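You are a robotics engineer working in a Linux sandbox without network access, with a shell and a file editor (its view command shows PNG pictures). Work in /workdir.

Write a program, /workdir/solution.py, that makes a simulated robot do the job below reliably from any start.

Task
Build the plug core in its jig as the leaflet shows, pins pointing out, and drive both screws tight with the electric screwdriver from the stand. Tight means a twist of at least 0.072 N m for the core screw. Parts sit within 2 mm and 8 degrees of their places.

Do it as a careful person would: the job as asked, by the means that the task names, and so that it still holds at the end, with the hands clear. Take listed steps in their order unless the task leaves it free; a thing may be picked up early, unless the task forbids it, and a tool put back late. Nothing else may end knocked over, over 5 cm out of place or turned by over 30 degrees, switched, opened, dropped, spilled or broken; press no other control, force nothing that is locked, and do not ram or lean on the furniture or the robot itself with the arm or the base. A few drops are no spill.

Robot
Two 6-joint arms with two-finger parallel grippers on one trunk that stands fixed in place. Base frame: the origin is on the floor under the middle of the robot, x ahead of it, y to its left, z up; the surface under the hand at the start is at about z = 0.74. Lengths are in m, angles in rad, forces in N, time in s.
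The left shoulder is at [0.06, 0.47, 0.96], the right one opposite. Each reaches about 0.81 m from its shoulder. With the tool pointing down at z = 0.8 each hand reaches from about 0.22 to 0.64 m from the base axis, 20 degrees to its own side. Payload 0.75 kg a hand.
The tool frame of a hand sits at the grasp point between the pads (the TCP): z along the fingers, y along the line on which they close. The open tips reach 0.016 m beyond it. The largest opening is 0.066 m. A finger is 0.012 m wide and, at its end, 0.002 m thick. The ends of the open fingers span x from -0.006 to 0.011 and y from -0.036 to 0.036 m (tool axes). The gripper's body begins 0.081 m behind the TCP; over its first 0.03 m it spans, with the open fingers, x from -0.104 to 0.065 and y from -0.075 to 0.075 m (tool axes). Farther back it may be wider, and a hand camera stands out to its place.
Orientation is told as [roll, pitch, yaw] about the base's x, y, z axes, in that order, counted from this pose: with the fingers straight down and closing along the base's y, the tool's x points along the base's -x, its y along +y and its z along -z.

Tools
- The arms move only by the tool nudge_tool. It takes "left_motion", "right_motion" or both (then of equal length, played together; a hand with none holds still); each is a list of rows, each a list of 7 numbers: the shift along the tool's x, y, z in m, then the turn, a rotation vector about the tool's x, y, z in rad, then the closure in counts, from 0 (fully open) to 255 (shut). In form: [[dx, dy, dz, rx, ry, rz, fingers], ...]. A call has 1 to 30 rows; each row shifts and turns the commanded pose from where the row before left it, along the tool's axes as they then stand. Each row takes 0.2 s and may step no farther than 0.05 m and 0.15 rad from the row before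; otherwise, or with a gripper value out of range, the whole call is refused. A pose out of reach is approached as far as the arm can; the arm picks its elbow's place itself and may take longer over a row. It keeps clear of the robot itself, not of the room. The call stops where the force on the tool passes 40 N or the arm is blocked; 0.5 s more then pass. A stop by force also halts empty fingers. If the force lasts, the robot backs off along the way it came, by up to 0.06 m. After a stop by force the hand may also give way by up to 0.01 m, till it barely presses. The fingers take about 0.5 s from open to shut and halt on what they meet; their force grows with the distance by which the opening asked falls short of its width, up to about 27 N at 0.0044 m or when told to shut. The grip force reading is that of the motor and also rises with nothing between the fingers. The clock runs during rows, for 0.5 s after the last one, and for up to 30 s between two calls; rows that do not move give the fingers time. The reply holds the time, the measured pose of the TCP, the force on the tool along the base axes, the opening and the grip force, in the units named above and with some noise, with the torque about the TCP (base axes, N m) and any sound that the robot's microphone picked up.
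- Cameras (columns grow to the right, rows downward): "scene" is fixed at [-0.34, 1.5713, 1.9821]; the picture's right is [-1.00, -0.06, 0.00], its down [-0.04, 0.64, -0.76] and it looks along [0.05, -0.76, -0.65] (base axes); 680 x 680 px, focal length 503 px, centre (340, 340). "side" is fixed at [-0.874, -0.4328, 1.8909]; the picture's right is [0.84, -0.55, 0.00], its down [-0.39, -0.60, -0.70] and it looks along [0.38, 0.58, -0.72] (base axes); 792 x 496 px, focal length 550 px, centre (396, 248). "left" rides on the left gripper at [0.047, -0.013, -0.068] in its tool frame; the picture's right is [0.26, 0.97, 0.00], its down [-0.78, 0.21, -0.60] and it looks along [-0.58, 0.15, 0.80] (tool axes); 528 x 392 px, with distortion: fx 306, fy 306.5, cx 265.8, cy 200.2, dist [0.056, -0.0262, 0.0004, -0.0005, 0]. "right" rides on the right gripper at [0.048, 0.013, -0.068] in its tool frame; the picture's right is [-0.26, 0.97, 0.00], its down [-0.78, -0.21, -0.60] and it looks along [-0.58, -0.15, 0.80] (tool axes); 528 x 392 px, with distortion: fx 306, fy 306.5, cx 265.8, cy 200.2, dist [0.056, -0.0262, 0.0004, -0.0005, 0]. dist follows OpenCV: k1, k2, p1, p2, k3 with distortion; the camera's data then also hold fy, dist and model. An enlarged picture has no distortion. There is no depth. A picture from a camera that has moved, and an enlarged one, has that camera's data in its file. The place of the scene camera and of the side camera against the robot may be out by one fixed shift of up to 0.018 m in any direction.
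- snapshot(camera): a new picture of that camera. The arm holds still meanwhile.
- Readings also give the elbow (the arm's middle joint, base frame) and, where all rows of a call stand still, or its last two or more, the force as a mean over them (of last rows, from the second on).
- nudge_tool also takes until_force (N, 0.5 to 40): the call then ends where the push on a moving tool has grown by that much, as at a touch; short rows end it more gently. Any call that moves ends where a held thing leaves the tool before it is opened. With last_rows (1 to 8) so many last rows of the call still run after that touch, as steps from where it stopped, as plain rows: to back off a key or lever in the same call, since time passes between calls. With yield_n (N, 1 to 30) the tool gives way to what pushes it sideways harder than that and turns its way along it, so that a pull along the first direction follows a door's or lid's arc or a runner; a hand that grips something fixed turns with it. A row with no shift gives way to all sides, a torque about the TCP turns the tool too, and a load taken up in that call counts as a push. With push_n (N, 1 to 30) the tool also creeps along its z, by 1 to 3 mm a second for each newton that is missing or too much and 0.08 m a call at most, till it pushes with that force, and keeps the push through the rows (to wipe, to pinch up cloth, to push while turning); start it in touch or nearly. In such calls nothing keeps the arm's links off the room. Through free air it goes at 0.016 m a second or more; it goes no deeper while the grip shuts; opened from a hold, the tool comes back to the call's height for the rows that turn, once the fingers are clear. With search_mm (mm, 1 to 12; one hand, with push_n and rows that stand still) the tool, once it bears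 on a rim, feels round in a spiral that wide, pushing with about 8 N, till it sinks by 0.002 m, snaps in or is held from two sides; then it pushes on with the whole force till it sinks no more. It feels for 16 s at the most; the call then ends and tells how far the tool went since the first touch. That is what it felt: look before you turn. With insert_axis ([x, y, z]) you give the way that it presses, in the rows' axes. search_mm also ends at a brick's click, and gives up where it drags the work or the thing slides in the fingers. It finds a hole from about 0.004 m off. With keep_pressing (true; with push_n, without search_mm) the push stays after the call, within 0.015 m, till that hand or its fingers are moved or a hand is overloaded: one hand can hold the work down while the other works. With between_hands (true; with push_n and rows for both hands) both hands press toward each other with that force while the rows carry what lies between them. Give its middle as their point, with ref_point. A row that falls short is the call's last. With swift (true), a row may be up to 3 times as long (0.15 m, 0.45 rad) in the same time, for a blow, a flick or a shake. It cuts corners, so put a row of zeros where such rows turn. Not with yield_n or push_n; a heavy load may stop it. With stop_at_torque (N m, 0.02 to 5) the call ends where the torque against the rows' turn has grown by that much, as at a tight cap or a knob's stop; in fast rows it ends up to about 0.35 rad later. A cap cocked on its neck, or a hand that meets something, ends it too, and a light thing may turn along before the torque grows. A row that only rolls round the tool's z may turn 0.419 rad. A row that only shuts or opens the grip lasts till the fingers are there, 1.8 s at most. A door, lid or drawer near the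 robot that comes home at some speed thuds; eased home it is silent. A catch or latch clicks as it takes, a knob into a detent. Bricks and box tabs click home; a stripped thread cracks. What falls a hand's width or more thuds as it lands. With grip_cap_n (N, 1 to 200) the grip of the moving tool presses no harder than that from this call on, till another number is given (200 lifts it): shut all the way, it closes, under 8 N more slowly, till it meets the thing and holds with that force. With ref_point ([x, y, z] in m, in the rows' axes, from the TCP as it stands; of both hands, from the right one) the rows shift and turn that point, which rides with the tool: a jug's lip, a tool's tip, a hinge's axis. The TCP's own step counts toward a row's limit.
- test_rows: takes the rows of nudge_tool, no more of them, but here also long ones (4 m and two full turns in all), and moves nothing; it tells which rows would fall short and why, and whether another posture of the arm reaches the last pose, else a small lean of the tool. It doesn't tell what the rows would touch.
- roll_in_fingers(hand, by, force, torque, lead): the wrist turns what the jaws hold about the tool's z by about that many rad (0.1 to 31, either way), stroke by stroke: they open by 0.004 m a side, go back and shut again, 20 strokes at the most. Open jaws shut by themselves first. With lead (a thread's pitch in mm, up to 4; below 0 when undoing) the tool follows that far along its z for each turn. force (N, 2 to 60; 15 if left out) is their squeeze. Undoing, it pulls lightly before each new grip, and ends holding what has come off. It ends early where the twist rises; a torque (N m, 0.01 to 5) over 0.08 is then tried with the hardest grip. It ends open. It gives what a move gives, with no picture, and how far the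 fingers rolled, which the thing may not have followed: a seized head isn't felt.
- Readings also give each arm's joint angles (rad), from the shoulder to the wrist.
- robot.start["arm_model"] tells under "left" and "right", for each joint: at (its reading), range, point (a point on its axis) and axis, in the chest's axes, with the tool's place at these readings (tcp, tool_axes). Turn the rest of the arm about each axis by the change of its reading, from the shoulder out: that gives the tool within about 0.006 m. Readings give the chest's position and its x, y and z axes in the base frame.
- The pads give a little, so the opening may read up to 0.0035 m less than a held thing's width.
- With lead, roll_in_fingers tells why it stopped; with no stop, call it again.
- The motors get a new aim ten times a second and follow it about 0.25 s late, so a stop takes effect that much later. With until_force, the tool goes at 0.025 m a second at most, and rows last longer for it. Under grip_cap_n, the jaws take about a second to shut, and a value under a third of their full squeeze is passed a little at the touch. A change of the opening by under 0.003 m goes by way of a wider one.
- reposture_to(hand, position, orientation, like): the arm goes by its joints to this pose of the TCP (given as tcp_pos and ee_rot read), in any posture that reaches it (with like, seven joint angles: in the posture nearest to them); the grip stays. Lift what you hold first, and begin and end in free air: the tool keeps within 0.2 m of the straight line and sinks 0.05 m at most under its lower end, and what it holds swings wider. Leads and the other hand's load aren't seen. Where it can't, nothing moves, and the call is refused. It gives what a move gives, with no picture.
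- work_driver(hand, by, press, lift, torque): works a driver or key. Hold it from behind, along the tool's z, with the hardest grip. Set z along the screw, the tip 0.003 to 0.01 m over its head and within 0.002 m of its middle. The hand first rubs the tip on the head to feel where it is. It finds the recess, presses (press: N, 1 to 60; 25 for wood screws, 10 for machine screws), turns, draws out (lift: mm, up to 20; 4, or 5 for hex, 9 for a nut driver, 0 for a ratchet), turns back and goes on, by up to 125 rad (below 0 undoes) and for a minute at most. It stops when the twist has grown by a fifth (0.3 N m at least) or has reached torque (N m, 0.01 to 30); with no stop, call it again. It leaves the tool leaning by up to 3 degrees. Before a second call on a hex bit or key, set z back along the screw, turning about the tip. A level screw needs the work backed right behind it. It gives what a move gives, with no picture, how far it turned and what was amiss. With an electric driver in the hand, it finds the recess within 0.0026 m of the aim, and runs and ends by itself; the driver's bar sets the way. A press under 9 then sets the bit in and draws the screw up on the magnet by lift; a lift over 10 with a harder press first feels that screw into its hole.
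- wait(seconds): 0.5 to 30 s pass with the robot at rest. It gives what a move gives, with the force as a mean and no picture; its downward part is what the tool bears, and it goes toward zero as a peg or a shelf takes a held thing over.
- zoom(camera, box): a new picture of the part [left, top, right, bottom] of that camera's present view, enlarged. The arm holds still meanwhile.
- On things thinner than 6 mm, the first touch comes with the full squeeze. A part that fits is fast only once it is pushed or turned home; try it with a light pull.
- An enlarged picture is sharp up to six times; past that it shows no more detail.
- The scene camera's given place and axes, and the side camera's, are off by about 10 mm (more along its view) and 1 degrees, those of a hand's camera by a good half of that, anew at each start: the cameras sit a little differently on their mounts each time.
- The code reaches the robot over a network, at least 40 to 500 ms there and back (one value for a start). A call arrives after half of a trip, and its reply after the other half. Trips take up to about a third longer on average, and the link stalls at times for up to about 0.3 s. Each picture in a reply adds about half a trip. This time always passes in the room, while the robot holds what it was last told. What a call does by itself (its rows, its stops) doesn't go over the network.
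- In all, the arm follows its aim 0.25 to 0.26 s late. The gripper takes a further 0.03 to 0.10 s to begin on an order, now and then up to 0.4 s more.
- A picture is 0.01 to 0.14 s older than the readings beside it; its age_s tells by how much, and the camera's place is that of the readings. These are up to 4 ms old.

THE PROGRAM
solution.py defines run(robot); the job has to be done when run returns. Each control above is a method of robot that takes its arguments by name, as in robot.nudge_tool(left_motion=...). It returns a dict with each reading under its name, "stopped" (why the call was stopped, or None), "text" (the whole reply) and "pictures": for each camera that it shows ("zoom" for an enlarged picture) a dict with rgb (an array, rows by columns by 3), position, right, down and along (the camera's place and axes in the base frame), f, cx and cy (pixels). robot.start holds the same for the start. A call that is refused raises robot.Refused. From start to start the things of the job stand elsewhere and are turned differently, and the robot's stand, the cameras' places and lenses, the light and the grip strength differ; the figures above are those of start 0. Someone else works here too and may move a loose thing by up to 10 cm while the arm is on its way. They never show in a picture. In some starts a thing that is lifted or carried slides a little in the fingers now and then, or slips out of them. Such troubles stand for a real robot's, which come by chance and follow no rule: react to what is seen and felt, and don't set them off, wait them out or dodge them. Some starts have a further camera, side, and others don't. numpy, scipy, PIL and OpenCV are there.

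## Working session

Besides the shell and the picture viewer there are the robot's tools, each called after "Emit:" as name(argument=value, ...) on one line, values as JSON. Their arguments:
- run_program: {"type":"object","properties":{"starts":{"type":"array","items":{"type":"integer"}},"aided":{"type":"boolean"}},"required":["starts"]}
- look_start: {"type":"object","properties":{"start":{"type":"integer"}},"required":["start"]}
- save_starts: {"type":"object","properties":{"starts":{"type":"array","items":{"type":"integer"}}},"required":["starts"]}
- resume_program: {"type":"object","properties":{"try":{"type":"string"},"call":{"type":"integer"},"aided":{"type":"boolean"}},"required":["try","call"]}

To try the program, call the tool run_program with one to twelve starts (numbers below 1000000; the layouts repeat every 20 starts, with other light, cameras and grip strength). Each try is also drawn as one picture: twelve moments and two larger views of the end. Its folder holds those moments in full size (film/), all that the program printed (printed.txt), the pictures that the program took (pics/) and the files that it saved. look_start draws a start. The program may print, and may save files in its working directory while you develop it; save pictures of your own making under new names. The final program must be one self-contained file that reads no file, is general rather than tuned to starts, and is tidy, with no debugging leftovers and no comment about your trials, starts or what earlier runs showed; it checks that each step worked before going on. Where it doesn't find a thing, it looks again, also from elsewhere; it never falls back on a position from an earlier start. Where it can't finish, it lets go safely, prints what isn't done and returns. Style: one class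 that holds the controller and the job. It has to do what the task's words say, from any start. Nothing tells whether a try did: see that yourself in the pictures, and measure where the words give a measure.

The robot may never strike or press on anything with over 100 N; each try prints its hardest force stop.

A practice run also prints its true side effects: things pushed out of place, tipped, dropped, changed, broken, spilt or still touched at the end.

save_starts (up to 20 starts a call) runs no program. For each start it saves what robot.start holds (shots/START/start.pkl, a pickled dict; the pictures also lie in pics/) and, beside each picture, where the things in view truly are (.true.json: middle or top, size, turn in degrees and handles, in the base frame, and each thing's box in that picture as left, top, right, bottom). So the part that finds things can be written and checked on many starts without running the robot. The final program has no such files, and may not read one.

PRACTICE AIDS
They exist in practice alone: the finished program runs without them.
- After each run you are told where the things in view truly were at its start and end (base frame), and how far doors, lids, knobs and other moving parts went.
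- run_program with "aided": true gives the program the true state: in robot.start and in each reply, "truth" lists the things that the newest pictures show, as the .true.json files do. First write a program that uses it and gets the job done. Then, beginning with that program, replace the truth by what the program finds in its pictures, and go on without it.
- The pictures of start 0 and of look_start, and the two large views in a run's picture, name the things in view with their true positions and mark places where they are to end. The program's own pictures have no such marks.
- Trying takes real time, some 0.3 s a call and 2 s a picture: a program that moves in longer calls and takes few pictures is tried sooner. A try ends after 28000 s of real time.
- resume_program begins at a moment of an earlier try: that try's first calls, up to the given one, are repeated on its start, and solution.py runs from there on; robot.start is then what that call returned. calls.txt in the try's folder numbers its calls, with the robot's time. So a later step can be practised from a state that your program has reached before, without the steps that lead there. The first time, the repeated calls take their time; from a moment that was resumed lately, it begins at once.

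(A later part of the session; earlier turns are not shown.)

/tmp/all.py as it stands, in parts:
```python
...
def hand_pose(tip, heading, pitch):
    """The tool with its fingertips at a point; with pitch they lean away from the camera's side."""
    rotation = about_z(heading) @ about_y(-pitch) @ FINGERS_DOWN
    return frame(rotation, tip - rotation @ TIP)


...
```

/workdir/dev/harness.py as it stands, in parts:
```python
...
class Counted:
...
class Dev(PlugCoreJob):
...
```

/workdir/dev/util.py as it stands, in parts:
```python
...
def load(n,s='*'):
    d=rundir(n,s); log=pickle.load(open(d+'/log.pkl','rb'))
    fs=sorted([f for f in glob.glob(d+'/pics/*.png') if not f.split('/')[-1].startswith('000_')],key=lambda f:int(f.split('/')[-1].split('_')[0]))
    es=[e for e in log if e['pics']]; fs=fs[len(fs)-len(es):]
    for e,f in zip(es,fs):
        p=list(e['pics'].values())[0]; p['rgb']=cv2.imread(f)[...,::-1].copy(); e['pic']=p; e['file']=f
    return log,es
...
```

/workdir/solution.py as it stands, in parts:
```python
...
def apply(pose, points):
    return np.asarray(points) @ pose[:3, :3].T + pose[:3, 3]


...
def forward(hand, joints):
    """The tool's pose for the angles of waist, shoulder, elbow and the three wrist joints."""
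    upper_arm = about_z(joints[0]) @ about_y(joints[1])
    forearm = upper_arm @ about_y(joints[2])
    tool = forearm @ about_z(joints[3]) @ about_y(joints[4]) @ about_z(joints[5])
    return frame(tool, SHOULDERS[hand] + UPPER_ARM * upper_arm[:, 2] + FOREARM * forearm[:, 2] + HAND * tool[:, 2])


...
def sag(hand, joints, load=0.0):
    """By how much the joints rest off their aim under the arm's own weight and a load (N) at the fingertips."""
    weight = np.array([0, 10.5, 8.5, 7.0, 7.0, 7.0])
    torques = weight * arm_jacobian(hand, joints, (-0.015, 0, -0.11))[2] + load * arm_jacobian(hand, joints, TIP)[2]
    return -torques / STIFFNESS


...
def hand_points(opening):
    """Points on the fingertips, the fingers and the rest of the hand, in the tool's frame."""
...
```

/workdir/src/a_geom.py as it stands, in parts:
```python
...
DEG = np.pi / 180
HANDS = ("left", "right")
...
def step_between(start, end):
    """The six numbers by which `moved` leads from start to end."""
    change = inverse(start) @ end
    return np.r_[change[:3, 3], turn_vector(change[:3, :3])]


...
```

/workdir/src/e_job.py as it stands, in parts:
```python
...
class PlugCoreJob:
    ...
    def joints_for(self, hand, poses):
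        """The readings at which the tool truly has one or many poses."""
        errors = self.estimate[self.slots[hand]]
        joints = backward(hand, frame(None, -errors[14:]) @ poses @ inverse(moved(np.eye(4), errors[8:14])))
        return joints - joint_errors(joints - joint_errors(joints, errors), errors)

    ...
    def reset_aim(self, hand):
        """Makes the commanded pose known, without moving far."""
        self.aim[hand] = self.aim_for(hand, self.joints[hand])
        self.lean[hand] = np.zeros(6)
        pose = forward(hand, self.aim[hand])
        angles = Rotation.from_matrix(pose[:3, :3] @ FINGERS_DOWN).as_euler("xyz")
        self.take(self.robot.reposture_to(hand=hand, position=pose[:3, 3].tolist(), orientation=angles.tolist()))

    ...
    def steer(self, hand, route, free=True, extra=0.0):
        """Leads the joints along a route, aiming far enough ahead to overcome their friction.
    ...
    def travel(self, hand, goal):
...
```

View /workdir/v/m.png

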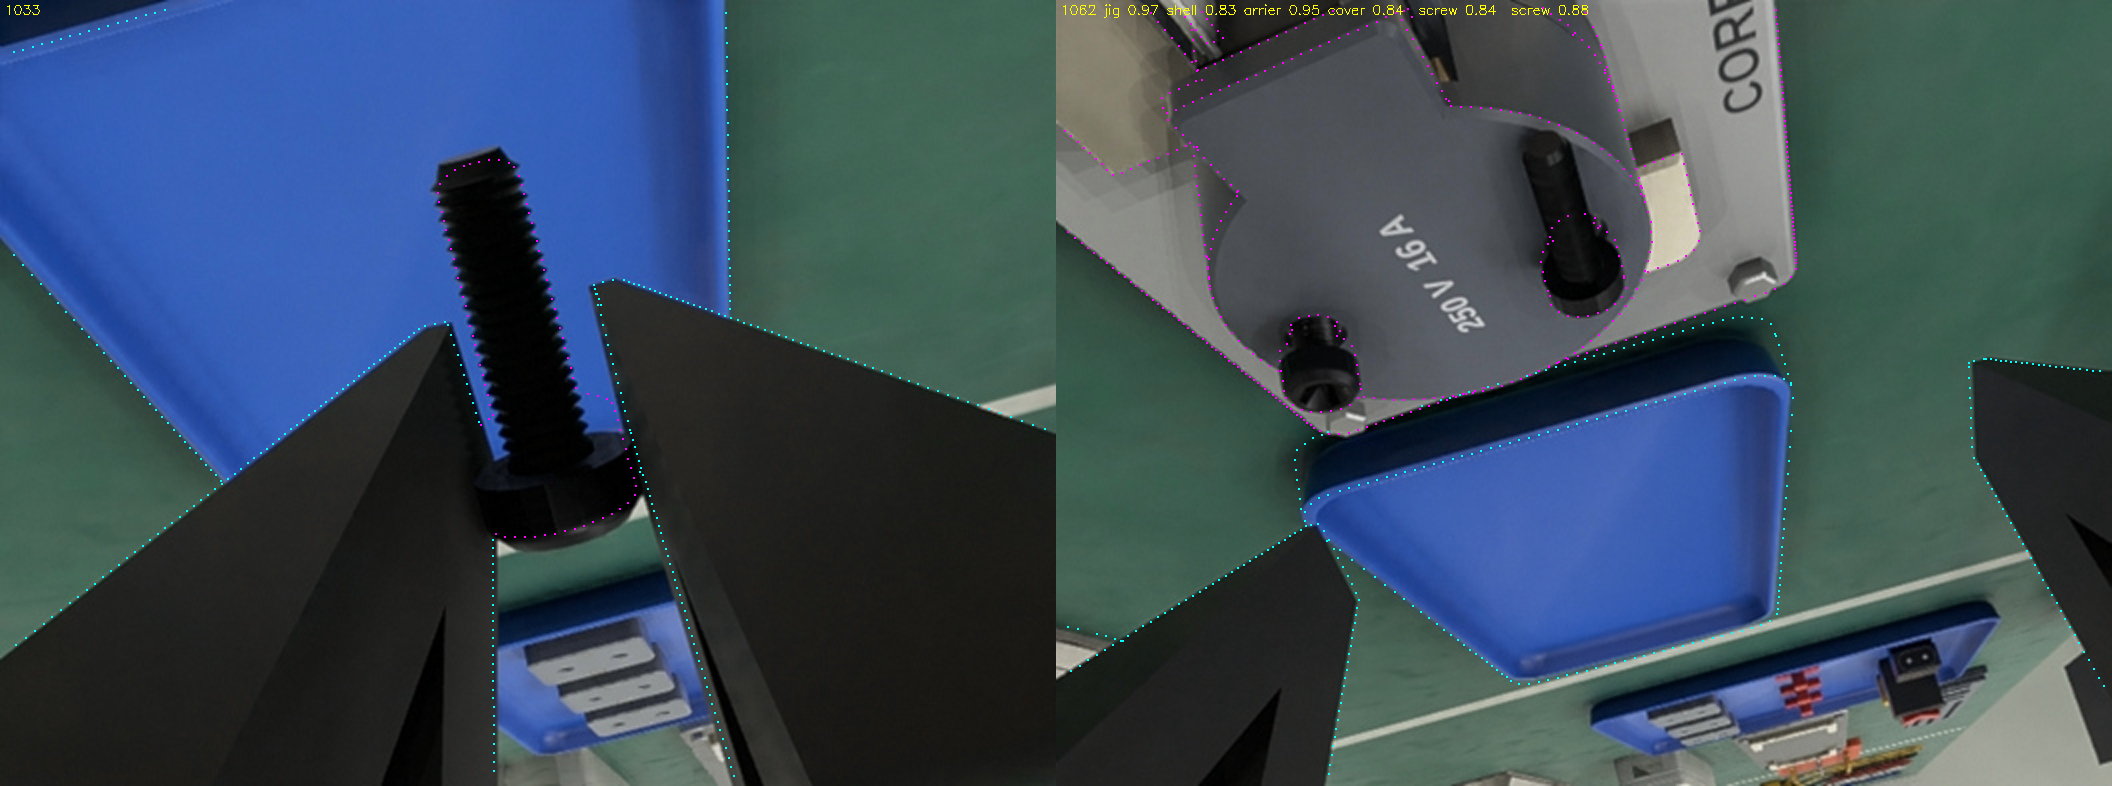

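```bash
cd /workdir && grep -E "TRUTH|SITS|MISHAP|PUT|DROP|FEEL|IDENT" runs/042_start117/log.txt | sed -E "s/\('(e tray|l tray|holder|wdriver)[^)]*\),? ?//g" | cut -c1-330 | awk 'NR>12' | uniq -f1 | head -70
```

```text
[267]  SITS second fork True
[267] TRUTH [('e shell', 470, -15, 758, -90.0, 0), ('e cover', 375, 76, 752, -162.0, 0), ('ct fork', 477, -15, 764, 90.0, 0), ('ct fork', 463, -16, 764, -90.0, 0), ('divider', 352, -171, 752, -79.0, 0), (' cutout', 428, -126, 748, 33.0, 0), ('carrier', 296, -113, 752, -79.0, 0), (' holder', 320, -122, 745, -79.0, 0), ('ll tray',
[300]  FEEL divider [ 1. -1.]
[333]  SITS divider True
[333] TRUTH [('e shell', 470, -15, 758, -89.0, 0), ('e cover', 375, 76, 752, -162.0, 0), ('ct fork', 476, -16, 764, 91.0, 0), ('ct fork', 463, -17, 764, -89.0, 0), ('divider', 470, -16, 764, 92.0, 0), (' cutout', 428, -126, 748, 33.0, 0), ('carrier', 296, -113, 752, -79.0, 0), (' holder', 320, -122, 745, -79.0, 0), ('ll tray', 3
[363]  FEEL cutout [-1. -1.]
[382]  SITS cutout True
[382] TRUTH [('e shell', 470, -15, 758, -90.0, 0), ('e cover', 375, 76, 752, -162.0, 0), ('ct fork', 477, -16, 764, 90.0, 0), ('ct fork', 463, -16, 764, -90.0, 0), ('divider', 470, -16, 764, 90.0, 0), (' cutout', 469, 3, 764, 89.0, 0), ('carrier', 296, -113, 752, -79.0, 0), ('ll tray', 390, 117, 747, -117.0, 0), (' holder', 320,
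[406] DROP carrier [353.6  -85.88 798.74]
[408] MISHAP dropped carrier
[408] TRUTH [('e shell', 470, -15, 758, -90.0, 0), ('e cover', 375, 76, 752, -162.0, 0), ('divider', 470, -16, 764, 90.0, 0), (' cutout', 469, 3, 764, 89.0, 0), ('carrier', 373, -86, 749, -75.0, 90), (' holder', 321, -122, 745, -79.0, 0), ('ll tray', 390, 117, 747, -117.0, 0), ('d inlet', 375, 457, 755, -90.0, 0), ('shutter', 44
[427]  IDENT carrier True 7s F429 [0.78 0.67 0.73] [377. -84. 749.] t90; F421 [0.78 0.68 0.7 ] [377. -84. 749.] t90; TRUE [(373, -86, 749, 90)]
[449] MISHAP the fingers missed the carrier
[449] TRUTH [('e shell', 470, -15, 758, -90.0, 0), ('e cover', 375, 76, 752, -162.0, 0), ('divider', 470, -16, 764, 90.0, 0), (' cutout', 469, 3, 764, 89.0, 0), ('carrier', 373, -86, 749, -76.0, 90), (' holder', 321, -122, 745, -79.0, 0), ('ll tray', 390, 117, 747, -117.0, 0), ('d inlet', 375, 457, 755, -90.0, 0), ('shutter', 44
[474]  IDENT carrier True 9s F591 [0.87 0.76 0.89] [376. -86. 749.] t90; F586 [0.86 0.77 0.89] [376. -86. 749.] t90; TRUE [(373, -86, 749, 90)]
[499] PUT DOWN carrier
[529]  IDENT carrier True 9s F547 [0.83 0.73 0.94] [ 431. -132.  755.] t90; F544 [0.83 0.73 0.94] [ 431. -132.  755.] t90; TRUE [(429, -133, 754, 90)]
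[564]  FEEL carrier [-1. -1.]
[587] PUT DOWN carrier
[611]  SITS shell True
[611] TRUTH [('e shell', 470, -15, 758, -90.0, 0), ('e cover', 375, 76, 752, -162.0, 0), ('ct fork', 477, -16, 764, 90.0, 0), ('ct fork', 463, -16, 764, -89.0, 0), ('divider', 470, -15, 764, 90.0, 0), (' cutout', 470, 4, 764, 89.0, 0), ('carrier', 429, -133, 748, -120.0, 0), ('ll tray', 390, 117, 747, -117.0, 0), (' holder', 321
[612]  SITS first fork True
[612] TRUTH [('e shell', 470, -15, 758, -90.0, 0), ('e cover', 375, 76, 752, -162.0, 0), ('ct fork', 477, -16, 764, 90.0, 0), ('ct fork', 463, -16, 764, -89.0, 0), ('divider', 470, -15, 764, 90.0, 0), (' cutout', 470, 4, 764, 89.0, 0), ('carrier', 429, -133, 748, -120.0, 0), ('ll tray', 390, 117, 747, -117.0, 0), (' holder', 321
[613]  SITS second fork True
[613] TRUTH [('e shell', 470, -15, 758, -90.0, 0), ('e cover', 375, 76, 752, -162.0, 0), ('ct fork', 477, -16, 764, 90.0, 0), ('ct fork', 463, -16, 764, -89.0, 0), ('divider', 470, -15, 764, 90.0, 0), (' cutout', 470, 4, 764, 89.0, 0), ('carrier', 429, -133, 748, -120.0, 0), ('ll tray', 390, 117, 747, -117.0, 0), (' holder', 321
[614]  SITS divider True
[614] TRUTH [('e shell', 470, -15, 758, -90.0, 0), ('e cover', 375, 76, 752, -162.0, 0), ('ct fork', 477, -16, 764, 90.0, 0), ('ct fork', 463, -16, 764, -89.0, 0), ('divider', 470, -15, 764, 90.0, 0), (' cutout', 470, 4, 764, 89.0, 0), ('carrier', 429, -133, 748, -120.0, 0), ('ll tray', 390, 117, 747, -117.0, 0), (' holder', 321
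[615]  SITS cutout True
[615] TRUTH [('e shell', 470, -15, 758, -90.0, 0), ('e cover', 375, 76, 752, -162.0, 0), ('ct fork', 477, -16, 764, 90.0, 0), ('ct fork', 463, -16, 764, -89.0, 0), ('divider', 470, -15, 764, 90.0, 0), (' cutout', 470, 4, 764, 89.0, 0), ('carrier', 429, -133, 748, -120.0, 0), ('ll tray', 390, 117, 747, -117.0, 0), (' holder', 321
[624]  IDENT carrier True 6s F939 [0.95 0.91 0.86] [ 430. -133.  748.] t0; F937 [0.95 0.91 0.86] [ 430. -133.  748.] t0; TRUE [(429, -133, 748, 0)]
[661]  FEEL carrier [ 1. -1.]
[694]  SITS carrier True
[694] TRUTH [('e shell', 470, -15, 758, -90.0, 0), ('e cover', 375, 76, 752, -162.0, 0), ('ct fork', 476, -16, 764, 90.0, 0), ('ct fork', 463, -16, 764, -90.0, 0), ('divider', 470, -16, 764, 90.0, 0), (' cutout', 469, 3, 764, 89.0, 0), ('carrier', 469, -45, 764, -91.0, 0), (' holder', 321, -122, 745, -79.0, 0), ('ll tray', 390, 
[695]  SITS shell True
[695] TRUTH [('e shell', 470, -15, 758, -90.0, 0), ('e cover', 375, 76, 752, -162.0, 0), ('ct fork', 476, -16, 764, 90.0, 0), ('ct fork', 463, -16, 764, -90.0, 0), ('divider', 470, -16, 764, 90.0, 0), (' cutout', 469, 3, 764, 89.0, 0), ('carrier', 469, -45, 764, -91.0, 0), (' holder', 321, -122, 745, -79.0, 0), ('ll tray', 390, 
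[696]  SITS first fork True
[696] TRUTH [('e shell', 470, -15, 758, -90.0, 0), ('e cover', 375, 76, 752, -162.0, 0), ('ct fork', 476, -16, 764, 90.0, 0), ('ct fork', 463, -16, 764, -90.0, 0), ('divider', 470, -16, 764, 90.0, 0), (' cutout', 469, 3, 764, 89.0, 0), ('carrier', 469, -45, 764, -91.0, 0), (' holder', 321, -122, 745, -79.0, 0), ('ll tray', 390, 
[697]  SITS second fork True
[697] TRUTH [('e shell', 470, -15, 758, -90.0, 0), ('e cover', 375, 76, 752, -162.0, 0), ('ct fork', 476, -16, 764, 90.0, 0), ('ct fork', 463, -16, 764, -90.0, 0), ('divider', 470, -16, 764, 90.0, 0), (' cutout', 469, 3, 764, 89.0, 0), ('carrier', 469, -45, 764, -91.0, 0), (' holder', 321, -122, 745, -79.0, 0), ('ll tray', 390, 
[698]  SITS divider True
[698] TRUTH [('e shell', 470, -15, 758, -90.0, 0), ('e cover', 375, 76, 752, -162.0, 0), ('ct fork', 476, -16, 764, 90.0, 0), ('ct fork', 463, -16, 764, -90.0, 0), ('divider', 470, -16, 764, 90.0, 0), (' cutout', 469, 3, 764, 89.0, 0), ('carrier', 469, -45, 764, -91.0, 0), (' holder', 321, -122, 745, -79.0, 0), ('ll tray', 390, 
[699]  SITS cutout True
[699] TRUTH [('e shell', 470, -15, 758, -90.0, 0), ('e cover', 375, 76, 752, -162.0, 0), ('ct fork', 476, -16, 764, 90.0, 0), ('ct fork', 463, -16, 764, -90.0, 0), ('divider', 470, -16, 764, 90.0, 0), (' cutout', 469, 3, 764, 89.0, 0), ('carrier', 469, -45, 764, -91.0, 0), (' holder', 321, -122, 745, -79.0, 0), ('ll tray', 390, 
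[700]  SITS carrier True
[700] TRUTH [('e shell', 470, -15, 758, -90.0, 0), ('e cover', 375, 76, 752, -162.0, 0), ('ct fork', 476, -16, 764, 90.0, 0), ('ct fork', 463, -16, 764, -90.0, 0), ('divider', 470, -16, 764, 90.0, 0), (' cutout', 469, 3, 764, 89.0, 0), ('carrier', 469, -45, 764, -91.0, 0), (' holder', 321, -122, 745, -79.0, 0), ('ll tray', 390, 
[732] DROP cover [412.37  49.42 808.52]
[734] MISHAP dropped cover
[734] TRUTH [('e shell', 470, -15, 758, -90.0, 0), ('e cover', 361, 103, 752, 164.0, 180), ('divider', 470, -16, 764, 90.0, 0), (' cutout', 469, 3, 764, 89.0, 0), ('carrier', 469, -45, 764, -91.0, 0), ('ll tray', 390, 117, 747, -117.0, 0), (' holder', 321, -122, 745, -79.0, 0), ('shutter', 440, 457, 750, -90.0, 0), ('d inlet', 3
[765]  FEEL cover [1. 1.]
[784]  FEEL cover [ 1. -1.]
[804]  FEEL cover [-1.  1.]
[822]  FEEL cover [-1. -1.]
[836] PUT DOWN cover
[862]  SITS shell True
[862] TRUTH [('e shell', 470, -15, 758, -90.0, 0), ('e cover', 529, 112, 748, -91.0, 180), ('ct fork', 477, -16, 764, 90.0, 0), ('ct fork', 464, -16, 764, -90.0, 0), ('divider', 470, -16, 764, 90.0, 0), (' cutout', 471, 4, 764, 89.0, 0), ('carrier', 470, -46, 764, -90.0, 0), ('ll tray', 390, 117, 747, -117.0, 0), (' holder', 321
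[863]  SITS first fork True
[863] TRUTH [('e shell', 470, -15, 758, -90.0, 0), ('e cover', 529, 112, 748, -91.0, 180), ('ct fork', 477, -16, 764, 90.0, 0), ('ct fork', 464, -16, 764, -90.0, 0), ('divider', 470, -16, 764, 90.0, 0), (' cutout', 471, 4, 764, 89.0, 0), ('carrier', 470, -46, 764, -90.0, 0), ('ll tray', 390, 117, 747, -117.0, 0), (' holder', 321
[864]  SITS second fork True
[864] TRUTH [('e shell', 470, -15, 758, -90.0, 0), ('e cover', 529, 112, 748, -91.0, 180), ('ct fork', 477, -16, 764, 90.0, 0), ('ct fork', 464, -16, 764, -90.0, 0), ('divider', 470, -16, 764, 90.0, 0), (' cutout', 471, 4, 764, 89.0, 0), ('carrier', 470, -46, 764, -90.0, 0), ('ll tray', 390, 117, 747, -117.0, 0), (' holder', 321
[865]  SITS divider True
[865] TRUTH [('e shell', 470, -15, 758, -90.0, 0), ('e cover', 529, 112, 748, -91.0, 180), ('ct fork', 477, -16, 764, 90.0, 0), ('ct fork', 464, -16, 764, -90.0, 0), ('divider', 470, -16, 764, 90.0, 0), (' cutout', 471, 4, 764, 89.0, 0), ('carrier', 470, -46, 764, -90.0, 0), ('ll tray', 390, 117, 747, -117.0, 0), (' holder', 321
[866]  SITS cutout True
[866] TRUTH [('e shell', 470, -15, 758, -90.0, 0), ('e cover', 529, 112, 748, -91.0, 180), ('ct fork', 477, -16, 764, 90.0, 0), ('ct fork', 464, -16, 764, -90.0, 0), ('divider', 470, -16, 764, 90.0, 0), (' cutout', 471, 4, 764, 89.0, 0), ('carrier', 470, -46, 764, -90.0, 0), ('ll tray', 390, 117, 747, -117.0, 0), (' holder', 321
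[867]  SITS carrier True
[867] TRUTH [('e shell', 470, -15, 758, -90.0, 0), ('e cover', 529, 112, 748, -91.0, 180), ('ct fork', 477, -16, 764, 90.0, 0), ('ct fork', 464, -16, 764, -90.0, 0), ('divider', 470, -16, 764, 90.0, 0), (' cutout', 471, 4, 764, 89.0, 0), ('carrier', 470, -46, 764, -90.0, 0), ('ll tray', 390, 117, 747, -117.0, 0), (' holder', 321
[896]  FEEL cover [1. 1.]
[917]  FEEL cover [ 1. -1.]
[939]  FEEL cover [-1.  1.]
[960]  FEEL cover [-1. -1.]
[974] PUT DOWN cover
```

```bash
cd /workdir && awk '/STEP fit cutout/{f=1} f' runs/042_start107/log.txt | head -42 | cut -c1-220; grep -E "PLAN cutout|pinch cutout|IDENT" runs/042_start107/log.txt | cut -c1-200
```

```text
[325] STEP fit cutout
[325] PLAN cutout left lean 0 (np.int64(12), 0) at (241.3 14.0 740.0 | 0.0 0.0 -98.7) None 0.2s
[330]  travel l [-1.22  0.88  1.24  0.04  1.02 -2.58] (0.1 -1.7 1.2 | -0.3 -0.2 -0.1)
[331]   study l cutout 0.96/315 (-8.0 1.8 0.2 | 0.1 0.0 0.1)
[336]   approach 5 (-1.4 -1.3 -2.4 | -0.3 -0.3 -0.0)
[337]   study l cutout 0.94/485 (-0.0 0.4 -0.7 | 0.1 -0.0 1.5)
[341]   approach 4 (-0.9 -1.2 -7.4 | -0.3 -0.3 0.9)
[357]   lower 15 (1.6 -6.7 -11.1 | -1.5 -0.3 1.1) [-0.6  1.3  1.2] 
[360]   pinch cutout 12 17.9
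[360] MISHAP the fingers missed the cutout
[360] TRUTH [('e shell', 370, 35, 758, -90.0, 0), ('e cover', 389, 230, 752, 53.0, 0), (' cutout', 228, 16, 748, -98.0, 0), ('carrier', 264, -169, 752, -97.0, 0), (' holder', 284, -185, 745, -97.0, 0), ('ll tray', 369, 2
[360] CHECKPOINT mishap t=504
[363]     stir  [-0.4 -0.7 -0.7] -0.0
[365] PLAN cutout left lean 0 (np.int64(12), 0) at (234.9 15.7 740.0 | 0.0 0.0 -97.7) None 0.2s
[368]  travel l [-1.24  0.85  1.26  0.04  1.03  0.53] (0.4 -0.4 -7.6 | -0.1 -0.3 0.8)
[369]   study l cutout 0.89/340 (1.7 -1.4 -0.7 | -0.1 0.0 0.7)
[375]   approach 6 (0.1 -1.9 -7.2 | -0.3 -0.2 0.9)
[376]   study l cutout 0.89/460 (-0.2 -0.9 -1.1 | -0.1 -0.0 0.6)
[381]   approach 5 (-0.9 -0.7 -12.3 | 0.1 0.0 1.3)
[399]   lower 17 (2.2 -6.5 -19.8 | -1.5 -0.6 1.4) [0.1 0.5 0.6] 
[402]   pinch cutout 12 17.9
[402] MISHAP the fingers missed the cutout
[402] TRUTH [('e shell', 370, 35, 758, -90.0, 0), ('e cover', 389, 230, 752, 53.0, 0), (' cutout', 228, 16, 748, -98.0, 0), ('carrier', 264, -169, 752, -97.0, 0), (' holder', 284, -185, 745, -97.0, 0), ('ll tray', 369, 2
[402] CHECKPOINT mishap t=546
[405]     stir  [ 0.4  0.6 -1.4] -0.0
[411]  travel r [1.19 1.02 0.73 0.07 1.71 0.01] (-2.0 0.0 -2.3 | -0.6 -0.0 -0.2)
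[413]   study r jig 0.99/542 (0.1 -0.1 -0.4 | -0.1 -0.1 0.2) shell 0.98/444 (-0.3 0.4 0.0 | 0.0 0.0 0.3) second fork 0.81/4 (-0.0 -0.0 -0.0 | -0.0 0.0 0.0)
[414]   close r cutout [355.57  47.26 769.75] ['F0.38/130', 'F0.36/115', 'L0.32/145'] 4.6s
[414] CHECKPOINT close t=571
[415]   close r cutout [237.23  17.01 745.61] ['F0.92/440', 'F0.95/405', 'F0.89/440'] 0.7s
[415] CHECKPOINT close t=571
[416]  travel r [1.15 1.04 0.91 0.15 1.42 0.47] (0.6 -0.0 0.3 | 0.1 -0.1 -0.1)
[417]   close r cutout [236.24  16.01 747.56] ['F0.96/520', 'F0.95/520', 'F0.94/520'] 0.6s
[417] CHECKPOINT close t=579
[421]  travel l [-1.13  0.72  1.33 -0.06  1.01  1.22] (-14.2 0.6 -34.2 | 2.0 0.5 -0.1)
[422]   close l cutout [236.24  16.01 747.56] ['F0.98/605', 'F0.98/575', 'F0.98/550'] 0.4s
[422] CHECKPOINT close t=597
[422]  IDENT cutout True 4s F699 [0.97 0.96 0.98] [236.  16. 748.] t0; F696 [0.96 0.95 0.98] [236.  16. 748.] t0; TRUE [(228, 16, 748, 0)]
[422] PLAN cutout left lean -6 (np.int64(12), 0) at (235.9 15.9 740.0 | 0.0 0.0 -97.3) None 0.2s
[424]  travel l [-1.21  0.79  1.36 -0.02  0.9   0.61] (-3.8 -1.8 -15.5 | 0.1 0.2 1.4)
[425]   study l cutout 0.91/330 (-0.3 -0.7 -0.2 | -0.1 -0.0 0.9)
[431]   approach 6 (-0.3 -3.7 -10.5 | -0.8 -0.3 1.4)
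[71]  IDENT cutout True 4s F762 [0.93 0.98 0.95] [241.  14. 748.] t0; F760 [0.93 0.97 0.94] [241.  14. 748.] t0; TRUE [(228, 16, 748, 0)]
[210]  IDENT second fork True 5s F552 [0.94 0.94 0.93] [365. -84. 748.] t0; F551 [0.95 0.93 0.92] [365. -84. 748.] t0; TRUE [(356, -86, 748, 0)]
[325] PLAN cutout left lean 0 (np.int64(12), 0) at (241.3 14.0 740.0 | 0.0 0.0 -98.7) None 0.2s
[360]   pinch cutout 12 17.9
[365] PLAN cutout left lean 0 (np.int64(12), 0) at (234.9 15.7 740.0 | 0.0 0.0 -97.7) None 0.2s
[402]   pinch cutout 12 17.9
[422]  IDENT cutout True 4s F699 [0.97 0.96 0.98] [236.  16. 748.] t0; F696 [0.96 0.95 0.98] [236.  16. 748.] t0; TRUE [(228, 16, 748, 0)]
[422] PLAN cutout left lean -6 (np.int64(12), 0) at (235.9 15.9 740.0 | 0.0 0.0 -97.3) None 0.2s
[457]   pinch cutout 12 17.9
[479]  IDENT cutout True 5s F720 [0.97 0.96 0.98] [236.  16. 748.] t0; F715 [0.98 0.96 0.97] [237.  16. 748.] t0; TRUE [(228, 16, 748, 0)]
[479] PLAN cutout left lean -6 (np.int64(12), 0) at (235.6 15.9 740.0 | 0.0 0.0 -97.4) None 0.2s
[515]   pinch cutout 12 17.9
[535]  IDENT cutout True 3s F750 [0.96 0.98 0.95] [236.  16. 748.] t0; F749 [0.97 0.98 0.95] [236.  16. 748.] t0; TRUE [(228, 16, 748, 0)]
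[535] PLAN cutout left lean 0 (np.int64(12), 0) at (235.5 16.2 740.0 | 0.0 0.0 -97.6) None 0.2s
[571]   pinch cutout 12 17.7
[590]  IDENT cutout True 6s F722 [0.95 0.97 0.96] [236.  16. 748.] t0; F721 [0.95 0.97 0.96] [236.  16. 748.] t0; TRUE [(228, 16, 748, 0)]
[590] PLAN cutout left lean -12 (np.int64(12), 0) at (235.8 16.1 740.0 | 0.0 0.0 -97.5) None 0.3s
[632]   pinch cutout 12 18.1
[652]  IDENT cutout True 4s F747 [0.95 0.98 0.96] [237.  16. 748.] t0; F746 [0.95 0.96 0.96] [236.  16. 748.] t0; TRUE [(228, 16, 748, 0)]
[652] PLAN cutout left lean 6 (np.int64(12), 0) at (236.5 16.2 740.0 | 0.0 0.0 -97.0) None 0.2s
[691]   pinch cutout 12 18.0
[706]  IDENT cutout True 3s F720 [0.93 0.99 0.96] [236.  16. 748.] t0; F719 [0.92 0.99 0.96] [236.  16. 748.] t0; TRUE [(228, 16, 748, 0)]
[706] PLAN cutout left lean -12 (np.int64(12), 0) at (235.8 16.1 740.0 | 0.0 0.0 -97.5) None 0.3s
[748]   pinch cutout 12 18.0
[760]  IDENT cutout True 4s F691 [0.95 0.94 0.97] [236.  17. 748.] t0; F674 [0.91 0.95 0.94] [237.  16. 748.] t0; TRUE [(228, 16, 748, 0)]
[760] PLAN cutout left lean -12 (np.int64(12), 0) at (235.9 17.0 740.0 | 0.0 0.0 -96.7) None 0.2s
[806]   pinch cutout 12 18.0
[818]  IDENT cutout True 4s F759 [0.95 0.96 0.97] [236.  16. 748.] t0; F757 [0.96 0.96 0.98] [236.  16. 748.] t0; TRUE [(228, 16, 748, 0)]
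[818] PLAN cutout left lean 6 (np.int64(12), 0) at (235.7 16.3 740.0 | 0.0 0.0 -97.4) None 0.3s
[863]   pinch cutout 12 18.1
[881]  IDENT cutout True 4s F761 [0.99 0.96 0.98] [236.  16. 748.] t0; F740 [0.98 0.96 0.97] [236.  16. 748.] t0; TRUE [(228, 16, 748, 0)]
[881] PLAN cutout left lean -6 (np.int64(12), 0) at (235.7 16.1 740.0 | 0.0 0.0 -96.9) None 0.3s
[927]   pinch cutout 12 17.9
[942]  IDENT cutout True 5s F707 [0.96 0.97 0.98] [236.  16. 748.] t0; F707 [0.93 0.97 0.96] [236.  16. 748.] t0; TRUE [(228, 16, 748, 0)]
[942] PLAN cutout left lean 6 (np.int64(12), 0) at (235.9 15.9 740.0 | 0.0 0.0 -97.5) None 0.2s
[983]   pinch cutout 12 17.9
```

```bash
cd /workdir && ls runs/042_start107 | grep -v state; grep -E "^ *(341|357|358|359|421) " runs/042_start107/calls.txt | cut -c1-400; cat > /tmp/blk.py <<'X'
import sys,pickle,glob; sys.path[:0]=['/workdir']
import solution as S, numpy as np
np.set_printoptions(precision=1,suppress=True,linewidth=200)
def moves(d):
    out=[]
    with open(d+'/moves.pkl','rb') as f:
        while True:
            try: out.append(pickle.load(f))
            except EOFError: return out
if __name__=='__main__':
  for m in moves('/workdir/runs/042_start107'):
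    if m['n'] in (330,336,341,350,357,358,360,368,375,381,399,421,424,431):
        h=m['hand']; T=S.forward(h,m['u']); A=S.forward(h,m['aim']+S.sag(h,m['u']))
        P=S.apply(T,S.hand_points(m['w'])[2]); over=P[P[:,0]<.2]
        print(m['n'],T[:3,3]*1000,(A[:3,3]-T[:3,3])*1000,m['F'],'w',round(m['w'],1),'xmin',P[P[:,0].argmin()]*1000,'zmin over',over[over[:,2].argmin()]*1000 if len(over) else None, 'toolx',T[:3,0])
X
python /tmp/blk.py
```

```text
calls.txt
film
film.png
fits.pkl
log.txt
moves.pkl
pics
printed.txt
solution.py
341 488.7 s nudge_tool
357 501.1 s nudge_tool
358 501.9 s nudge_tool
359 502.9 s nudge_tool
421 597.4 s nudge_tool
330 [236.6  12.3 797.7] [-2.1 -1.1 -4.2] [0.2, 3.1, 1.0] w 36.2 xmin [156.    8.  900.3] zmin over [193.7 -42.8 857.7] toolx [-0.2 -1.  -0. ]
336 [230.   13.7 782.4] [-10.4   3.2 -16.4] [-0.4, -0.5, 0.4] w 36.2 xmin [149.5   9.5 885.1] zmin over [187.  -41.3 842.4] toolx [-0.2 -1.  -0. ]
341 [229.6  13.8 782.1] [-15.3   5.8 -30.6] [-0.7, 0.2, 0.6] w 36.2 xmin [149.1   9.6 884.8] zmin over [186.6 -41.2 842.1] toolx [-0.2 -1.  -0. ]
350 [227.1  17.5 779.8] [-14.2   3.  -28.9] [0.0, 0.6, 0.9] w 25.0 xmin [147.   11.9 882.7] zmin over [184.3 -38.4 839.1] toolx [-0.2 -1.  -0. ]
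357 [227.3  18.9 774.4] [-13.8   3.7 -29.2] [-0.6, 1.3, 1.2] w 25.0 xmin [146.8  12.7 877. ] zmin over [184.2 -37.3 833.2] toolx [-0.2 -1.  -0. ]
358 [225.6  22.9 774.5] [-10.7   0.4 -17.4] [1.0, -0.9, -1.1] w 25.0 xmin [146.   16.  877.8] zmin over [182.  -33.7 832.5] toolx [-0.2 -1.  -0.1]
360 [226.1  23.2 775.2] [-11.2   0.1 -18.1] [0.1, -1.7, -0.9] w 17.9 xmin [146.4  16.3 878.4] zmin over [182.4 -33.4 833.2] toolx [-0.2 -1.  -0.1]
368 [224.8  10.1 806.5] [-15.5   5.8 -31.8] [0.3, 0.9, 0.3] w 35.9 xmin [141.3  -3.5 908.4] zmin over [142.2  -3.3 884.5] toolx [0.2 1.  0. ]
375 [226.5  10.4 787.1] [-13.1   2.5 -29.1] [0.3, 0.8, 1.1] w 35.9 xmin [143.1  -3.4 889.1] zmin over [143.9  -3.1 865.1] toolx [0.2 1.  0. ]
381 [227.1   8.8 786.9] [-15.6   3.4 -34.2] [-0.4, 0.4, -0.1] w 35.9 xmin [143.2  -4.2 888.6] zmin over [144.2  -4.1 864.6] toolx [0.2 1.  0. ]
399 [224.4  14.3 782.8] [-16.3   6.  -36.4] [0.1, 0.5, 0.6] w 24.8 xmin [141.4  -1.6 884.8] zmin over [142.1  -0.8 860.8] toolx [0.2 1.  0. ]
421 [256.   28.8 851.5] [-15.5   0.2 -32.8] [-1.2, 2.2, 0.2] w 66.1 xmin [170.1 -23.1 953.7] zmin over [198.8  83.6 928.6] toolx [ 0.7  0.7 -0.1]
424 [230.2  12.3 814.7] [-17.7   4.8 -35.9] [0.3, 0.9, -0.6] w 35.9 xmin [148.2  10.4 918.7] zmin over [160.2  56.6 890.4] toolx [ 0.2  1.  -0.1]
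431 [226.3  13.4 790.7] [-15.6   0.8 -32.3] [-1.2, 2.5, 1.2] w 35.9 xmin [145.1   9.6 895.3] zmin over [156.7  56.2 867.6] toolx [ 0.2  1.  -0.1]
```

```bash
cd /workdir && grep -rhiE "short|clear of|reach" runs/00[0-9]*/printed.txt runs/01[0-9]*/printed.txt 2>/dev/null | cut -c1-400 | sort | uniq | head -8; cat > dev/x.py <<'E'
def run(robot):
    j=Dev(Counted(robot)); h='left'
    for k in HANDS: j.reset_aim(k)
    j.travel(h,hand_pose((0.30,0.05,0.85),-1.4,0))
    def test(goal):
        st=step_between(forward(h,j.aim[h]),goal)
        return robot.test_rows(**{h+'_motion':[st.tolist()+[100]]})
    r=test(hand_pose((0.30,0.05,0.80),-1.4,0)); print({k:v for k,v in r.items() if k not in('pictures','truth')})
    r=test(hand_pose((0.20,0.05,0.748),-1.4,0)); print(r['text']); ok=test(hand_pose((0.30,0.05,0.80),-1.4,0))['text']
    for head,pitch in ((-90,0),(-90,30),(-90,-30),(0,0),(0,20),(-170,0),(-170,-20),(-45,0),(-135,0)):
        j.travel(h,hand_pose((0.40,0.05,0.85),head*DEG,pitch*DEG))
        for z in (0.745,0.77):
            lo,hi=0.12,0.4
            for _ in range(8):
                x=(lo+hi)/2
                if test(hand_pose((x,0.05,z),head*DEG,pitch*DEG))['text']==ok: hi=x
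                else: lo=x
            P=apply(hand_pose((hi,0.05,z),head*DEG,pitch*DEG),np.vstack(hand_points(40))); d=np.hypot(np.maximum(P[:,0]-.18,0),np.maximum(P[:,2]-.834,0))+np.minimum(np.maximum(P[:,0]-.18,P[:,2]-.834),0)
            print(head,pitch,z,'%.3f'%hi,'%.1f'%(d.min()*1000),P[d.argmin()]*1000)
    j.travel(h,hand_pose((0.26,0.05,0.80),-90*DEG,0))
    for x in (0.24,0.22,0.20,0.19,0.18,0.22):
        j.steer(h,[j.joints_for(h,hand_pose((x,0.05,0.78),-90*DEG,0))],False); print(x,j.reading['left_tcp_pos'],j.reading['left_contact_force'],[l for l in j.reading['text'].split('\n') if not l.startswith(('left_','right_','chest','time'))],[k for k in j.reading if not k.startswith(('left_','right_'))])
E
./mk x
```

```text
every row is in reach
```

Emit:
run_program(starts=[112], aided=true)

```text
start 112: the program ran to its end; ended at 89 s after 169 calls; force stops 0; side effects: none; picture: runs/043_start112/film.png
truly, at the start (base frame, m): core shell middle [0.512, 0.307, 0.75], turned 165.0 degrees; core cover middle [0.464, 0.225, 0.752], turned -104.0 degrees; contact fork middle [0.399, 0.005, 0.752], turned -64.0 degrees; contact fork middle [0.422, -0.042, 0.752], turned -64.0 degrees; divider middle [0.445, -0.091, 0.752], turned -64.0 degrees; thermal cutout middle [0.383, -0.185, 0.748], turned 151.0 degrees; prong carrier middle [0.376, -0.05, 0.752], turned -64.0 degrees; core screw middle [0.396, -0.09, 0.755], turned -64.0 degrees; core screw middle [0.41, -0.119, 0.755], turned -64.0 degrees; shell tray middle [0.515, 0.286, 0.747], turned -119.0 degrees; core parts holder middle [0.402, -0.052, 0.745], turned -64.0 degrees; electric cross screwdriver middle [0.589, -0.18, 0.899], turned -90.0 degrees; way bar (green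 end pushed in: it drives in; red: o middle [0.584, -0.18, 0.848], slid to 0.005 (shut -0.005, open 0.005); cord inlet middle [0.425, 0.507, 0.755], turned -90.0 degrees; electric cross screwdriver shaft middle [0.59, -0.18, 0.795], turned to 0.0 degrees (shut 0.0, open 360.0); safety shutter middle [0.49, 0.507, 0.75], turned -90.0 degrees
truly, at the end (base frame, m): core shell middle [0.512, 0.307, 0.75], turned 165.0 degrees; core cover middle [0.464, 0.225, 0.752], turned -104.0 degrees; contact fork middle [0.399, 0.005, 0.752], turned -64.0 degrees; contact fork middle [0.422, -0.042, 0.752], turned -64.0 degrees; divider middle [0.445, -0.091, 0.752], turned -64.0 degrees; thermal cutout middle [0.383, -0.185, 0.748], turned 151.0 degrees; prong carrier middle [0.376, -0.05, 0.752], turned -64.0 degrees; core parts holder middle [0.402, -0.052, 0.745], turned -64.0 degrees; shell tray middle [0.515, 0.286, 0.747], turned -119.0 degrees; way bar (green end pushed in: it drives in; red: o middle [0.584, -0.18, 0.848], slid to 0.005 (shut -0.005, open 0.005); electric cross screwdriver middle [0.589, -0.18, 0.899], turned -90.0 degrees
truly, parts that move: way bar (green end pushed in: it drives in; red: o slides from -5 (shut) to 5 (open) mm: 5 at the start, 5 to 5 on the way, 5 at the end; electric cross screwdriver shaft turns from 0 (shut) to 360 (open) degrees: 0 at the start, 0 to 0 on the way, 0 at the end
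70 -20 0.77 0.239 -0.6 [176.5   87.68 833.44]
-45 0 0.745 0.237 -3.6 [176.36  71.07 822.5 ]
-45 0 0.77 0.235 9.9 [188.19  28.77 839.5 ]
-135 0 0.745 0.245 7.5 [167.47  78.85 841.5 ]
-135 0 0.77 0.239 7.7 [185.34  64.01 839.5 ]
0.24 [0.2384, 0.0453, 0.7974] [0.3, -0.8, -0.1] ["left joints allow a turn about the tool's z of: [2.618, -3.316]"] ['stopped', 'text', 'time_s', "left joints allow a turn about the tool's z of", 'chest position', 'chest axes', 'truth', 'pictures']
0.22 [0.2376, 0.0462, 0.7951] [1.1, -1.3, 0.8] ["left hand out of reach, approached as far as the arm can: row 1 (row 1: the arm would meet the robot's body; short by 0.018 m and 0.017 rad)", "left joints allow a turn about the tool's z of: [0.0, 0.0]"] ['stopped', 'text', 'time_s', 'left hand out of reach, approached as far as the arm can', "left joints allow a turn about the tool's z of", 'chest position', 'chest axes', 'truth', 'pictures']
0.2 [0.2376, 0.0462, 0.7951] [1.4, -0.2, 1.5] ["left hand out of reach, approached as far as the arm can: row 1 (row 1: the arm would meet the robot's body; short by 0.02 m and 0.0 rad)", "left joints allow a turn about the tool's z of: [0.0, 0.0]"] ['stopped', 'text', 'time_s', 'left hand out of reach, approached as far as the arm can', "left joints allow a turn about the tool's z of", 'chest position', 'chest axes', 'truth', 'pictures']
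0.19 [0.2375, 0.0463, 0.795] [1.7, -0.3, 1.7] ["left hand out of reach, approached as far as the arm can: row 1 (row 1: the arm would meet the robot's body; short by 0.01 m and 0.0 rad)", "left joints allow a turn about the tool's z of: [0.0, 0.0]"] ['stopped', 'text', 'time_s', 'left hand out of reach, approached as far as the arm can', "left joints allow a turn about the tool's z of", 'chest position', 'chest axes', 'truth', 'pictures']
0.18 [0.2375, 0.0463, 0.795] [1.8, -1.7, 2.3] ["left hand out of reach, approached as far as the arm can: row 1 (row 1: the arm would meet the robot's body; short by 0.011 m and 0.0 rad)", "left joints allow a turn about the tool's z of: [0.0, 0.0]"] ['stopped', 'text', 'time_s', 'left hand out of reach, approached as far as the arm can', "left joints allow a turn about the tool's z of", 'chest position', 'chest axes', 'truth', 'pictures']
0.22 [0.273, 0.0487, 0.7952] [-0.9, 1.3, 0.4] ["left joints allow a turn about the tool's z of: [2.443, -3.491]"] ['stopped', 'text', 'time_s', "left joints allow a turn about the tool's z of", 'chest position', 'chest axes', 'truth', 'pictures']
```

```bash
cd /workdir && head -22 runs/043_start112/printed.txt | cut -c1-500; grep -n "test_rows" -r runs/043_start112/calls.txt | sed -n '1p;2p;10p'; python - <<'X'
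import json,glob,numpy as np
R=[]
for d in sorted(glob.glob('/workdir/shots/*')):
    seen={}
    for f in glob.glob(d+'/pics/*.true.json')+glob.glob(d+'/*.true.json'):
        t=json.load(open(f)); t=t if isinstance(t,list) else t.get('things',t)
        for q in t:
            if any(k in q['name'] for k in('core shell','core cover','fork','divider','cutout','carrier','core screw','core parts','shell tray')): seen[(q['name'],tuple(q['centre']))]=1
    R.append((d.split('/')[-1],sorted([(c[0],c[1],n[-7:]) for n,c in seen])[:2]))
for r in sorted(R,key=lambda r:r[1][0][0])[:14]: print(r)
X
```

```text
{'stopped': None, 'text': 'every row is in reach', 'every row is in reach': ''}
left hand would fall short: row 1 (row 1: the arm would meet the robot's body; short by 0.053 m and 0.017 rad; no clear posture reaches the last pose from here)
-90 0 0.745 0.252 7.5 [177.34  15.8  841.5 ]
-90 0 0.77 0.237 10.6 [189.03  67.97 839.5 ]
-90 30 0.745 0.252 -2.7 [177.34 111.93 820.67]
-90 30 0.77 0.238 10.1 [190.12 104.77 829.02]
-90 -30 0.745 0.252 -2.7 [177.34 -27.87 811.47]
-90 -30 0.77 0.236 2.5 [160.94 -27.87 836.47]
0 0 0.745 0.230 -7.3 [172.67  22.   822.5 ]
0 0 0.77 0.200 2.8 [182.84  74.85 830.5 ]
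0 20 0.745 0.267 -4.9 [174.46  22.   829.07]
0 20 0.77 0.255 -6.3 [173.71  22.   823.06]
-170 0 0.745 0.217 -1.5 [177.3   91.68 832.5 ]
-170 0 0.77 0.216 3.0 [182.98  91.27 830.5 ]
-170 -20 0.745 0.333 3.9 [183.69  45.96 835.32]
-170 -20 0.77 0.239 -0.6 [176.5   87.68 833.44]
-45 0 0.745 0.237 -3.6 [176.36  71.07 822.5 ]
-45 0 0.77 0.235 9.9 [188.19  28.77 839.5 ]
-135 0 0.745 0.245 7.5 [167.47  78.85 841.5 ]
-135 0 0.77 0.239 7.7 [185.34  64.01 839.5 ]
0.24 [0.2384, 0.0453, 0.7974] [0.3, -0.8, -0.1] ["left joints allow a turn about the tool's z of: [2.618, -3.316]"] ['stopped', 'text', 'time_s', "left joints allow a turn about the tool's z of", 'chest position', 'chest axes', 'truth', 'pictures']
0.22 [0.2376, 0.0462, 0.7951] [1.1, -1.3, 0.8] ["left hand out of reach, approached as far as the arm can: row 1 (row 1: the arm would meet the robot's body; short by 0.018 m and 0.017 rad)", "left joints allow a turn about the tool's z of: [0.0, 0.0]"] ['stopped', 'text', 'time_s', 'left hand out of reach, approached as far as the arm can', "left joints allow a turn about the tool's z of", 'chest position', 'chest axes', 'truth', 'pictures']
6:6 14.2 s test_rows
7:7 14.4 s test_rows
16:16 18.5 s test_rows
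('11', [(0.235, -0.149, ' cutout'), (0.315, 0.138, 'e cover')])
('16', [(0.238, -0.061, ' holder'), (0.27, -0.11, 'divider')])
('8', [(0.263, -0.147, 'carrier'), (0.283, -0.163, ' holder')])
('7', [(0.264, -0.168, 'carrier'), (0.284, -0.184, ' holder')])
('0', [(0.273, 0.001, 'e screw'), (0.281, 0.078, 'carrier')])
('14', [(0.273, -0.126, 'e screw'), (0.289, -0.098, 'e screw')])
('4', [(0.286, -0.002, 'e cover'), (0.289, 0.046, 'll tray')])
('6', [(0.29, -0.185, 'carrier'), (0.306, -0.205, ' holder')])
('17', [(0.298, -0.111, 'carrier'), (0.306, -0.155, 'e screw')])
('3', [(0.304, -0.173, 'carrier'), (0.328, -0.183, ' holder')])
('10', [(0.321, -0.151, 'e screw'), (0.335, -0.122, 'e screw')])
('18', [(0.323, -0.219, 'carrier'), (0.339, -0.261, 'e screw')])
('15', [(0.332, -0.176, 'carrier'), (0.357, -0.18, ' holder')])
('9', [(0.341, 0.152, ' cutout'), (0.404, -0.185, 'e screw')])
```

```bash
cd /workdir && for d in runs/0{27,30,33,36,42}_*; do echo -n "$(basename $d | sed s/_start/_/): "; awk '/STEP /{s=$3" "$4" "$5} /STOPPED/{printf "%s (%s); ", s, substr($0,index($0,"STOPPED")+8,14)}' $d/log.txt; echo; done | grep ";" ; ls -d runs/0{27,30,33,36,42}_* | wc -l; python - <<'X'
import sys,glob; sys.path[:0]=['/tmp']
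from blk import *
for d in sorted(glob.glob('/workdir/runs/03[0-6]*')+glob.glob('/workdir/runs/042*')):
    try: M=moves(d)
    except Exception: continue
    s=[m['n'] for m in M if abs(m['bias']).max()>0.022]
    if s: print(d[-12:],len(s),s[:4])
X
```

```text
027_20: fit shell  (stopped in row); fit second fork (stopped in row); 
027_22: fit divider  (stopped in row); fit divider  (stopped in row); fit divider  (stopped in row); fit divider  (stopped in row); fit divider  (stopped in row); fit divider  (stopped in row); fit divider  (stopped in row); 
027_25: fit shell  (stopped in row); fit shell  (stopped in row); fit shell  (stopped in row); fit shell  (stopped in row); fit shell  (stopped in row); 
027_26: fit shell  (stopped in row); 
030_21: fit shell  (stopped in row); 
030_26: fit second fork (stopped in row); fit divider  (stopped in row); 
033_36: fit shell  (stopped in row); 
033_42: fit divider  (stopped in row); fit divider  (stopped in row); fit cutout  (stopped in row); 
036_79: drive first screw (stopped in row); 
42
/030_start21 6 [336, 337, 815, 880]
/030_start25 94 [1059, 1062, 1103, 1105]
/030_start26 6 [108, 109, 110, 114]
/032_start31 6 [844, 845, 847, 848]
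/032_start32 2 [171, 172]
/032_start42 62 [438, 439, 656, 657]
/032_start46 2 [204, 205]
/033_start21 28 [396, 398, 399, 400]
/033_start27 6 [316, 1050, 1051, 1052]
/033_start28 2 [260, 262]
/033_start29 5 [734, 735, 736, 737]
/033_start32 1 [684]
/033_start33 21 [234, 782, 783, 784]
/033_start36 26 [323, 481, 483, 484]
/033_start41 2 [670, 671]
/033_start42 1 [847]
/033_start59 6 [323, 324, 325, 352]
/035_start42 1 [680]
/036_start35 5 [711, 712, 713, 714]
/036_start38 3 [343, 346, 348]
/036_start66 2 [503, 505]
/036_start79 142 [1012, 1014, 1016, 1017]
042_start107 499 [339, 340, 341, 342]
042_start112 3 [1060, 1061, 1064]
042_start113 5 [1447, 1448, 1449, 1450]
042_start117 442 [361, 362, 364, 365]
```

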